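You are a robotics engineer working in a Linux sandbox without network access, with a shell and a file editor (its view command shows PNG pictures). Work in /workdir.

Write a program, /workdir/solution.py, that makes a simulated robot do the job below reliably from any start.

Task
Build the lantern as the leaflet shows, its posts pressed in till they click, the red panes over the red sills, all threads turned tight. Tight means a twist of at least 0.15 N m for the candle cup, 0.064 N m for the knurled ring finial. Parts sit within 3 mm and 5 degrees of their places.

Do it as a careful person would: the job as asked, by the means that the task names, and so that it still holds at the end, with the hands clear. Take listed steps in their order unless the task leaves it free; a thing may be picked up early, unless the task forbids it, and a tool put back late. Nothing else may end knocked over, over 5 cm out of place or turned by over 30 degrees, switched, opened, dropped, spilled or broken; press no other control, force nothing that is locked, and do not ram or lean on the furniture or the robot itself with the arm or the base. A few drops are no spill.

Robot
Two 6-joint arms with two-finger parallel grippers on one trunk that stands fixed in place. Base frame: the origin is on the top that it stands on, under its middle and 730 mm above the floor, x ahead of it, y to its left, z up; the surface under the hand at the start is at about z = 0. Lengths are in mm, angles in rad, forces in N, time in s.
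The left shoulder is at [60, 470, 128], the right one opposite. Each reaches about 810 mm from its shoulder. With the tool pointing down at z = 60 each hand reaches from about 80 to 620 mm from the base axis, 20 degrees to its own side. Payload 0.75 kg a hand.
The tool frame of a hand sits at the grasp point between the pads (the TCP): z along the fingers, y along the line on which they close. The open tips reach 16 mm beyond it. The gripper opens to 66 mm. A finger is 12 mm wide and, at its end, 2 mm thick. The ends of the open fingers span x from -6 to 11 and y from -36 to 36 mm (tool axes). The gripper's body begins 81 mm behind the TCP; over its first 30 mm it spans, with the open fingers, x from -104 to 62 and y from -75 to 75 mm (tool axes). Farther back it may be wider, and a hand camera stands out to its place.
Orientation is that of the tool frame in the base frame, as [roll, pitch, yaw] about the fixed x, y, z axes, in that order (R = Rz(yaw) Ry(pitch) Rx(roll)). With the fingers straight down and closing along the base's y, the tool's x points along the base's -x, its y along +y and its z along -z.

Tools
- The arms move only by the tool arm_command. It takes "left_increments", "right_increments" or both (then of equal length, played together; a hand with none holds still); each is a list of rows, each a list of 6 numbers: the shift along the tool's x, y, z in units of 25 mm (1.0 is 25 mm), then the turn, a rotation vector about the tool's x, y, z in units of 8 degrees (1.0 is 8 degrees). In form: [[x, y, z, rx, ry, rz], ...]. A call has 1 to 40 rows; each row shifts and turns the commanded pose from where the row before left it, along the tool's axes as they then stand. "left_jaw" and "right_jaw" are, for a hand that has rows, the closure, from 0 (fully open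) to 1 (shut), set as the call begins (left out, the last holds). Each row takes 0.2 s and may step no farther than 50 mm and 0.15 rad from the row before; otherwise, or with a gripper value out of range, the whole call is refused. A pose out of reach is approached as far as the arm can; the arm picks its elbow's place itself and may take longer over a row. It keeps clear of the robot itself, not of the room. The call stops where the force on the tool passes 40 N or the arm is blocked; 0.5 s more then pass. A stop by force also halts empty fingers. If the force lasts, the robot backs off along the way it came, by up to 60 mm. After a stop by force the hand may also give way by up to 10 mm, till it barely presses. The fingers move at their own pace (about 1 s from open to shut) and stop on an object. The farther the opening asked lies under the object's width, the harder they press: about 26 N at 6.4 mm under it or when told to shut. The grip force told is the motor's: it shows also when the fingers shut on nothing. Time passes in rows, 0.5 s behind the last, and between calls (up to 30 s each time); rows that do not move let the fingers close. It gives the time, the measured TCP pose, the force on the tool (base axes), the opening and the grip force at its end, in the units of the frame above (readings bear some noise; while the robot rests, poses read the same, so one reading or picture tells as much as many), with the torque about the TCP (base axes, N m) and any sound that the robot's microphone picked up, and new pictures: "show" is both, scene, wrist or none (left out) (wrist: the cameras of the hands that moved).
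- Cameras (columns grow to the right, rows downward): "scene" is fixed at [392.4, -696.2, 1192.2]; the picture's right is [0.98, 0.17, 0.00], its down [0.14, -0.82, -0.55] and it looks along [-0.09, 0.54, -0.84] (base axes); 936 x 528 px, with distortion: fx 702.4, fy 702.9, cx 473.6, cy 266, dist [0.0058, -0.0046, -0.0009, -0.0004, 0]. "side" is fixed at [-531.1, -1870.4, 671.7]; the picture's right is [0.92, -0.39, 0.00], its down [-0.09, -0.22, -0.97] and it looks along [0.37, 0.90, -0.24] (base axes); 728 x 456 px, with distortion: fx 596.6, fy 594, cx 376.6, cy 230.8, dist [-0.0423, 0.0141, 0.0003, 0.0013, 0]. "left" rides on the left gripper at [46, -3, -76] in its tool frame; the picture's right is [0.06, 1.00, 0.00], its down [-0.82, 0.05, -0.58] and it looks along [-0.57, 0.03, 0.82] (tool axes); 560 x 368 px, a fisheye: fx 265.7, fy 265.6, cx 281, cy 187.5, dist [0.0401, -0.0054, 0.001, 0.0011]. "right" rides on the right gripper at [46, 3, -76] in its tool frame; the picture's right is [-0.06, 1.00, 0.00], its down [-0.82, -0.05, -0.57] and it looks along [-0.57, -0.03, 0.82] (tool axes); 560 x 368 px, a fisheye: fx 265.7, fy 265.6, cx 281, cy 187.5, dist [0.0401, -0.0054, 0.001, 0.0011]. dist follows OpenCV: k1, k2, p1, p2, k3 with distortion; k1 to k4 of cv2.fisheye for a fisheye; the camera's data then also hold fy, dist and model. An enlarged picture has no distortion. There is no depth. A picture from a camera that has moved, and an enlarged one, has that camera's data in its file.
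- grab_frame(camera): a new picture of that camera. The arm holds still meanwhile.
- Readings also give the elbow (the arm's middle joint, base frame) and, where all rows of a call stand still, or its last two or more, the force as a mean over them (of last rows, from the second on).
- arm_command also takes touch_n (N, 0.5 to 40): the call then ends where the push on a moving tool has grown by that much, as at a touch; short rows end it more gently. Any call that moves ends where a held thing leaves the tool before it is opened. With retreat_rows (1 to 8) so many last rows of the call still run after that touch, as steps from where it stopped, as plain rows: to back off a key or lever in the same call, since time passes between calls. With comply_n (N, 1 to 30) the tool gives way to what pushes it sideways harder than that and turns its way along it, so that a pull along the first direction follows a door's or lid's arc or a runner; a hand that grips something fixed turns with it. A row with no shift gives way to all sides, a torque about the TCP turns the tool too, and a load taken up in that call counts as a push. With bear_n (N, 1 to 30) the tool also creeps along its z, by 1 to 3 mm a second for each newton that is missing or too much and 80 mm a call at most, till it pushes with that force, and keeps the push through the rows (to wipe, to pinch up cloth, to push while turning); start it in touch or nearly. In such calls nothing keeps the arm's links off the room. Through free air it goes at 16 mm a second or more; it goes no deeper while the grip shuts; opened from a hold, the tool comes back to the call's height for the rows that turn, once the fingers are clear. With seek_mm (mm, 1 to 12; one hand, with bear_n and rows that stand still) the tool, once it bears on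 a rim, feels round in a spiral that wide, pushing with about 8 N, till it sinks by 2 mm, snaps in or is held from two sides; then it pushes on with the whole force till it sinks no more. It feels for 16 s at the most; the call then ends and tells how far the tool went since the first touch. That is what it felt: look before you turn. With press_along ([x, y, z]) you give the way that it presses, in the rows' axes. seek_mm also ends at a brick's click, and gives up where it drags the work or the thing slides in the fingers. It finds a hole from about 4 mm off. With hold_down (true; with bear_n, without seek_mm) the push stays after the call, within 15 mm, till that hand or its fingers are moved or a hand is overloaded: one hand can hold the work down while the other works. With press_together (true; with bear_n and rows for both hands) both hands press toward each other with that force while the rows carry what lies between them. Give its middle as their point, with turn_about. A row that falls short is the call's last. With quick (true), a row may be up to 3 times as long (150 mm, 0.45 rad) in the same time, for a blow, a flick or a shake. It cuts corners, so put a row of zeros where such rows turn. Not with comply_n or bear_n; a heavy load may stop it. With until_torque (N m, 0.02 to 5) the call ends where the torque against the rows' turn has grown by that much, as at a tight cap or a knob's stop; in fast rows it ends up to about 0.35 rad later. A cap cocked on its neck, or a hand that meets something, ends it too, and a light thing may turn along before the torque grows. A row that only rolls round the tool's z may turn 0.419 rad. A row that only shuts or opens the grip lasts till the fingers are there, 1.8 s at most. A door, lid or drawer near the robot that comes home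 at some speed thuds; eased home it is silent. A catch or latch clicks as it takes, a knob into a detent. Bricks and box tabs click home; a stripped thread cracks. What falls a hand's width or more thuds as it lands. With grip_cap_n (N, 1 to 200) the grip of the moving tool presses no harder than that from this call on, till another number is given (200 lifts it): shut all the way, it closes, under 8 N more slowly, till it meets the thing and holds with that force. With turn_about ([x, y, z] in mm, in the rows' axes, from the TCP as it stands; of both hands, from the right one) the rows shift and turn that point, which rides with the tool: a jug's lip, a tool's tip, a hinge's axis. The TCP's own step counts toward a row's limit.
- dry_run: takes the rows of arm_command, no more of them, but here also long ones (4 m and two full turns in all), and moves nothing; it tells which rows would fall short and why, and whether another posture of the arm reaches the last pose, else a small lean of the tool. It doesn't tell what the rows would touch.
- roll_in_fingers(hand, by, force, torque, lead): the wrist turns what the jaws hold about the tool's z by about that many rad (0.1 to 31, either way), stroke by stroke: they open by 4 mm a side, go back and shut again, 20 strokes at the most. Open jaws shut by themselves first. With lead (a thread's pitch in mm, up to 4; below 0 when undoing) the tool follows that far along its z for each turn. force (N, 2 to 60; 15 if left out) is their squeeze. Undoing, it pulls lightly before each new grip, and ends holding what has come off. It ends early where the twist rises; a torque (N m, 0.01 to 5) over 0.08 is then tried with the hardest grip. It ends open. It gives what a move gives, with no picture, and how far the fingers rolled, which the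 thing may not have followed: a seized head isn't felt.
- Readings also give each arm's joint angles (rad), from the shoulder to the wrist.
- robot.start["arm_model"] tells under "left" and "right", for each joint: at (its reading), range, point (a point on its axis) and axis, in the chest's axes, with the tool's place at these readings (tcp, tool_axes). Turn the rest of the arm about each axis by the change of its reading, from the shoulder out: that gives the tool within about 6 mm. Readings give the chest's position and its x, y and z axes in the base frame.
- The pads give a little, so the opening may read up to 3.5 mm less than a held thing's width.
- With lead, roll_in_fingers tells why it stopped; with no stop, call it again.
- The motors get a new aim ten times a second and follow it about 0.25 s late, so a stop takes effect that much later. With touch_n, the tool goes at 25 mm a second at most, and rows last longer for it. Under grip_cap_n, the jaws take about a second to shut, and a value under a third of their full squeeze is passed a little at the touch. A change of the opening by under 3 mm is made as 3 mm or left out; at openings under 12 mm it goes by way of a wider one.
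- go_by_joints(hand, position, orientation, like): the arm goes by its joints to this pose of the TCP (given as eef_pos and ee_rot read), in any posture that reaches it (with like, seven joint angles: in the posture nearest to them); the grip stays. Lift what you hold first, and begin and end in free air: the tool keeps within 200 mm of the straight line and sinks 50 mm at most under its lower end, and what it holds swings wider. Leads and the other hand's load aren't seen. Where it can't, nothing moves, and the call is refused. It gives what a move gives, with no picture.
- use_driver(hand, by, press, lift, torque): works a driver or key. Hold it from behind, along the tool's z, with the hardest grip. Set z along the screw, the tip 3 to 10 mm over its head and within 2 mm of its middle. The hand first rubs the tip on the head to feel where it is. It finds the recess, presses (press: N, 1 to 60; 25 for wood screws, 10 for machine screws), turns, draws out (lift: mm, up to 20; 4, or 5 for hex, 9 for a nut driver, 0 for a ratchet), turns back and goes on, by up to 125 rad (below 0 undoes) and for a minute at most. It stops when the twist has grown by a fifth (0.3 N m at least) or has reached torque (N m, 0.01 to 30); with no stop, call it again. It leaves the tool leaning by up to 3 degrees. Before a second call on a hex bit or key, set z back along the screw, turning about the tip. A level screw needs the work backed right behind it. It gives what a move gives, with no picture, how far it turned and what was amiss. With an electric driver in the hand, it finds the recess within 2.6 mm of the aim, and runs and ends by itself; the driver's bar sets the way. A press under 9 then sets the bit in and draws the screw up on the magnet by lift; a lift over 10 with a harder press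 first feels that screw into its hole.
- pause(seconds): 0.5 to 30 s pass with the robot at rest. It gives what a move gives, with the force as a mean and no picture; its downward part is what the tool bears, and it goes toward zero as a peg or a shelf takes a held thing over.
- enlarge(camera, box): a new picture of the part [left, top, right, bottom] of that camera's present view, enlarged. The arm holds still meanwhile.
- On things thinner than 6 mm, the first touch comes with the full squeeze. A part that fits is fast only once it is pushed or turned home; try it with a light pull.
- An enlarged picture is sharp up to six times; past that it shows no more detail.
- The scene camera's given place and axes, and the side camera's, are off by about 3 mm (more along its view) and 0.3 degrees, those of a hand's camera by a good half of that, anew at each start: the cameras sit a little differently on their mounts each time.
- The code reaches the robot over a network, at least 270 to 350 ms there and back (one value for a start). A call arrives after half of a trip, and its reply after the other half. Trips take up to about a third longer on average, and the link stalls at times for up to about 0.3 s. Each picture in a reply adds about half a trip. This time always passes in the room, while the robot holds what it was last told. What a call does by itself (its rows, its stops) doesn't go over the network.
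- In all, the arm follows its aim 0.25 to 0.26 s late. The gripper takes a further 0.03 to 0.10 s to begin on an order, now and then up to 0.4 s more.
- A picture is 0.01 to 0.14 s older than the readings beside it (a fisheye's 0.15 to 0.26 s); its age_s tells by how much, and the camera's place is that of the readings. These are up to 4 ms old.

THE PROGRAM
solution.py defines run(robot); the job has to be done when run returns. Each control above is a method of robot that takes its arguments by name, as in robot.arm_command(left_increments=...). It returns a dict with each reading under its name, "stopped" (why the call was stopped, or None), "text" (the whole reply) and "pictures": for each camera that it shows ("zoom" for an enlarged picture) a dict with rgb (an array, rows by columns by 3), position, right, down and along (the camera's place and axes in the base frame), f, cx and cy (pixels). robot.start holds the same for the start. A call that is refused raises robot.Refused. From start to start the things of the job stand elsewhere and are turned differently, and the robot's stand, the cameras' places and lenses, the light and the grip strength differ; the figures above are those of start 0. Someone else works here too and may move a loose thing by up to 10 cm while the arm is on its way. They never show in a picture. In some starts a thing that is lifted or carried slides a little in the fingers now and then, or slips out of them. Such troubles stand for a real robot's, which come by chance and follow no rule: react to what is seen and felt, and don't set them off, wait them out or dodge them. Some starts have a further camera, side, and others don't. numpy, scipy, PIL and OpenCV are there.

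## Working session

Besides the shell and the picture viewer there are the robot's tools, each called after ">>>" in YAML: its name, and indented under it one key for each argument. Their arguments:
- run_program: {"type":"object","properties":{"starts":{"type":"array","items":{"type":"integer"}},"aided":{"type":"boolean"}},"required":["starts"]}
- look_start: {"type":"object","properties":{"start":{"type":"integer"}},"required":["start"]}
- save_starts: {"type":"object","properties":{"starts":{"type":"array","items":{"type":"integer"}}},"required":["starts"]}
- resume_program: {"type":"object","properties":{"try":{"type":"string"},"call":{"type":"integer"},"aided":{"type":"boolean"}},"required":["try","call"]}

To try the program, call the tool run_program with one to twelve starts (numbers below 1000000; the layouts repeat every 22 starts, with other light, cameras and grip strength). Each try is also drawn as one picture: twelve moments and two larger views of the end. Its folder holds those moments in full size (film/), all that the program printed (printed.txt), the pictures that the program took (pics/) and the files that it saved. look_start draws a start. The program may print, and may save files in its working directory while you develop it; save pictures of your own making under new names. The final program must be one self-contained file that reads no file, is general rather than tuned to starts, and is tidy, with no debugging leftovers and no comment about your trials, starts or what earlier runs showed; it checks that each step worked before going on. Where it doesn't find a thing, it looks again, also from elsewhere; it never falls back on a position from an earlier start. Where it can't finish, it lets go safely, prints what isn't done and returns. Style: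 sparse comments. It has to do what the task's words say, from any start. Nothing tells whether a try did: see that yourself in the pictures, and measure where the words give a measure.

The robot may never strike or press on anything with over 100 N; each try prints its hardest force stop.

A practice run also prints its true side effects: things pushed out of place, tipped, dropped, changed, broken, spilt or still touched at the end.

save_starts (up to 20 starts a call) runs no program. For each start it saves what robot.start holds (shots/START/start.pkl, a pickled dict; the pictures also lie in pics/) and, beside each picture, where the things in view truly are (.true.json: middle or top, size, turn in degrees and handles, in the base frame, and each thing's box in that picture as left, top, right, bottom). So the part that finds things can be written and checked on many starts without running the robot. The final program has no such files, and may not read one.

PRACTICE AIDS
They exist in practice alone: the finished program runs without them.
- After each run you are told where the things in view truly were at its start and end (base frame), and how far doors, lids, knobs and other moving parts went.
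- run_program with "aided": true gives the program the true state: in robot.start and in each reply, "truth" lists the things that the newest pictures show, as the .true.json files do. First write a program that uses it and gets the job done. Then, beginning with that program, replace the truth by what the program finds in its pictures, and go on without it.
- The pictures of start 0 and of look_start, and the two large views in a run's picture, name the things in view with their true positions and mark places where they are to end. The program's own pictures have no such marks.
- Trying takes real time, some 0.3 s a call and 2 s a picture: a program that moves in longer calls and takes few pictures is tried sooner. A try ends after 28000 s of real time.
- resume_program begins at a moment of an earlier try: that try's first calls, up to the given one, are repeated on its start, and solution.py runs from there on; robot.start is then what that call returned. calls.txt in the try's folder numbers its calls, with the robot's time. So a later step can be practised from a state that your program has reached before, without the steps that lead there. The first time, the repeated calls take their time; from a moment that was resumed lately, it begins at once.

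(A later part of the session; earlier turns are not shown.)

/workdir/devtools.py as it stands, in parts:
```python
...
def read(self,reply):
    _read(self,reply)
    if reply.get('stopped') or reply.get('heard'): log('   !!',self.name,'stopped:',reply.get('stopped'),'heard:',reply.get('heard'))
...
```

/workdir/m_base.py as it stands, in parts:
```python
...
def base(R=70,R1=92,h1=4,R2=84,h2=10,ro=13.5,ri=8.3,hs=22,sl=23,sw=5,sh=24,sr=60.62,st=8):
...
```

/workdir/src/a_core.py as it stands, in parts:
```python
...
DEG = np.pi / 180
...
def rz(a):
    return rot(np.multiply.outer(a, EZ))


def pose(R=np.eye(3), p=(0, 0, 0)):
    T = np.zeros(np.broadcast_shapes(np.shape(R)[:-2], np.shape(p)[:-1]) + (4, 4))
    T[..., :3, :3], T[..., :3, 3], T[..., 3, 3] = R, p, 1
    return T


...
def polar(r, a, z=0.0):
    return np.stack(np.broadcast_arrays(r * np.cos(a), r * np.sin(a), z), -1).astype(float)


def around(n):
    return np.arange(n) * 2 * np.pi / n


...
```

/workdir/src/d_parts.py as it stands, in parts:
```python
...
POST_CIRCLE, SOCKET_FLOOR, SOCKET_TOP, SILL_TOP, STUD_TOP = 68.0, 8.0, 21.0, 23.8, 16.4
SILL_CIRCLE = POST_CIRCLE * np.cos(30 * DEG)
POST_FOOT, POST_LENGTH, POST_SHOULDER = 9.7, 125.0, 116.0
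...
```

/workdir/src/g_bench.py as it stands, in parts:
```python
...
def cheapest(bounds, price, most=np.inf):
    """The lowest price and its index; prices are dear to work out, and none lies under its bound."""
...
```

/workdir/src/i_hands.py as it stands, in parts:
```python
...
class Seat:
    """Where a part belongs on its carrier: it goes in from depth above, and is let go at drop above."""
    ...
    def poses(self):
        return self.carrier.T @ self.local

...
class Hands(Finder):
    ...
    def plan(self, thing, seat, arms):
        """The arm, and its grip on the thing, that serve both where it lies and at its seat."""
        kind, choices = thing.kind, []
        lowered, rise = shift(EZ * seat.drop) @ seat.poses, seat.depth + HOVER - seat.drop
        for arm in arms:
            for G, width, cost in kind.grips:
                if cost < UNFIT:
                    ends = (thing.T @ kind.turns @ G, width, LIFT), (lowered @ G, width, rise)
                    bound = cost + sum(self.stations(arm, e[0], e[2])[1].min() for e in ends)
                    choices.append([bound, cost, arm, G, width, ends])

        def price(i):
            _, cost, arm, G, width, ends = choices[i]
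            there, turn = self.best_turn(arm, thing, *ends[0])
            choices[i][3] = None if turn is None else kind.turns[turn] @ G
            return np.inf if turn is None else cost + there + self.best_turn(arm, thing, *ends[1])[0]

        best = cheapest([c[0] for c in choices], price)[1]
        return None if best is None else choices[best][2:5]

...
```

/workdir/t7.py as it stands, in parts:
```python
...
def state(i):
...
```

```bash
cd /workdir && export OMP_NUM_THREADS=1 OPENBLAS_NUM_THREADS=1 && python - <<'E'
s=open('src/i_hands.py').read()
s=s.replace("""        best = cheapest([c[0] for c in choices], price)[1]
        return None if best is None else choices[best][2:5]""","""        cost, best = cheapest([c[0] for c in choices], price)
        return cost, best is not None and choices[best][2:5]""")
open('src/i_hands.py','w').write(s)
E
cat > t8.py <<'E'
from t7 import *
for i in map(int,sys.argv[1:]):
    j,d=state(i); base=j.base; s='%2d'%i
    for k,p in enumerate(j.things[2:8]): p.T=base.T@pose(np.eye(3),polar(68,k*60*DEG,POST_FOOT))
    d['cup'].T=d['candle'].T=base.T; left=[j.things[8:11],j.things[11:14]]
    for a in (60,300,180,240,120,0):
        seat=Seat(base,pose(rz((a-30)*DEG+around(2)),polar(SILL_CIRCLE,(a-30)*DEG,SILL_TOP)),111,[],20,28); ps=left[a%120==0]
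        r=[j.plan(t,seat,j.arms) for t in ps]; k=np.argmin([x[0] for x in r]); c,p=r[k]; t=ps.pop(k); t.T=seat.poses[0]
        s+='  %d: '%a+('NONE' if not p else '%s%3d%s c%4.1f'%(p[0].name[0],np.arccos(-p[1][2,2])/DEG,'e' if p[2]==58 else ' ',c))
    print(s,flush=True)
E
python t8.py 0 1 2 3 4 5 6 7 8 9 10 > o1.txt & python t8.py 11 12 13 14 15 16 17 18 19 20 21 > o2.txt; wait; cat o1.txt o2.txt
```

```text
 0  60: l 20  c 1.5  300: r 40  c 4.5  180: l 29  c 2.4  240: l 50  c 3.7  120: l 50  c 5.5  0: r 59  c 6.0
 1  60: l 40  c 3.4  300: r 20  c 2.6  180: r 20  c 2.5  240: r 59  c 7.3  120: r 40  c 3.6  0: r 40  c 4.4
 2  60: l 29  c 1.8  300: r 29  c 2.5  180: r 29  c 2.5  240: l 50  c 4.9  120: r 50  c 4.9  0: r 50  c 4.9
 3  60: l 50  c 4.5  300: r 20  c 1.8  180: r 20  c 1.9  240: r 20  c 3.4  120: r 40  c 3.8  0: r 29  c 2.7
 4  60: l 29  c 1.9  300: r 29  c 2.6  180: r 29  c 2.5  240: l 50  c 5.3  120: r 50  c 5.0  0: r 40  c 3.5
 5  60: l 40  c 2.5  300: r 29  c 2.6  180: r 29  c 2.6  240: l 59  c 5.6  120: r 50  c 4.7  0: r 50  c 4.9
 6  60: l 40  c 2.5  300: r 20  c 2.3  180: r 20  c 2.3  240: l 59  c 6.9  120: r 40  c 3.6  0: r 40  c 4.1
 7  60: l 29  c 2.0  300: r 29  c 2.6  180: r 29  c 2.5  240: l 50  c 5.6  120: r 50  c 4.8  0: r 50  c 4.9
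 8  60: l 29  c 1.9  300: r 29  c 4.1  180: r 29  c 4.3  240: l 50  c 5.5  120: r 50  c 4.5  0: r 59  c 6.3
 9  60: l 29  c 1.9  300: r 29  c 3.2  180: r 29  c 3.3  240: l 50  c 5.5  120: r 50  c 4.6  0: r 59  c 6.3
10  60: l 29  c 1.8  300: r 29  c 4.6  180: r 40  c 4.6  240: l 50  c 3.6  120: l 59  c 5.7  0: r 59  c 6.2
11  60: l 40  c 2.6  300: r 20  c 1.8  180: r 20  c 1.8  240: r 39  c 4.2  120: r 40  c 3.8  0: r 29  c 3.6
12  60: l 29  c 1.8  300: r 20  c 2.4  180: r 29  c 2.5  240: l 50  c 3.6  120: r 50  c 5.0  0: r 40  c 3.5
13  60: l 29  c 1.8  300: r 29  c 2.6  180: r 29  c 2.6  240: l 50  c 3.6  120: l 59  c 5.8  0: r 50  c 4.7
14  60: l 40  c 3.2  300: r 20  c 1.8  180: r 20  c 1.9  240: r 39  c 4.1  120: r 29  c 3.6  0: r 29  c 3.1
15  60: l 40  c 2.5  300: r 29  c 2.9  180: r 29  c 2.9  240: l 59  c 5.7  120: r 50  c 4.6  0: r 50  c 6.2
16  60: l 29  c 1.8  300: r 29  c 2.7  180: r 29  c 2.7  240: l 50  c 3.7  120: r 50  c 5.1  0: r 50  c 4.8
17  60: l 29  c 2.5  300: r 29  c 2.6  180: r 29  c 2.6  240: l 59  c 5.7  120: r 50  c 4.8  0: r 50  c 4.9
18  60: l 40  c 2.5  300: r 20  c 1.8  180: r 20  c 1.8  240: r 39  c 4.1  120: r 40  c 4.5  0: r 40  c 3.5
19  60: l 29  c 1.8  300: r 29  c 2.5  180: r 29  c 2.5  240: l 50  c 4.4  120: r 50  c 4.9  0: r 50  c 4.9
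20  60: l 40  c 2.5  300: r 29  c 2.6  180: r 29  c 2.7  240: l 59  c 5.8  120: r 50  c 4.7  0: r 50  c 4.9
21  60: l 40  c 2.4  300: r 29  c 2.6  180: r 29  c 2.5  240: l 59  c 6.0  120: r 50  c 5.0  0: r 40  c 3.5
```

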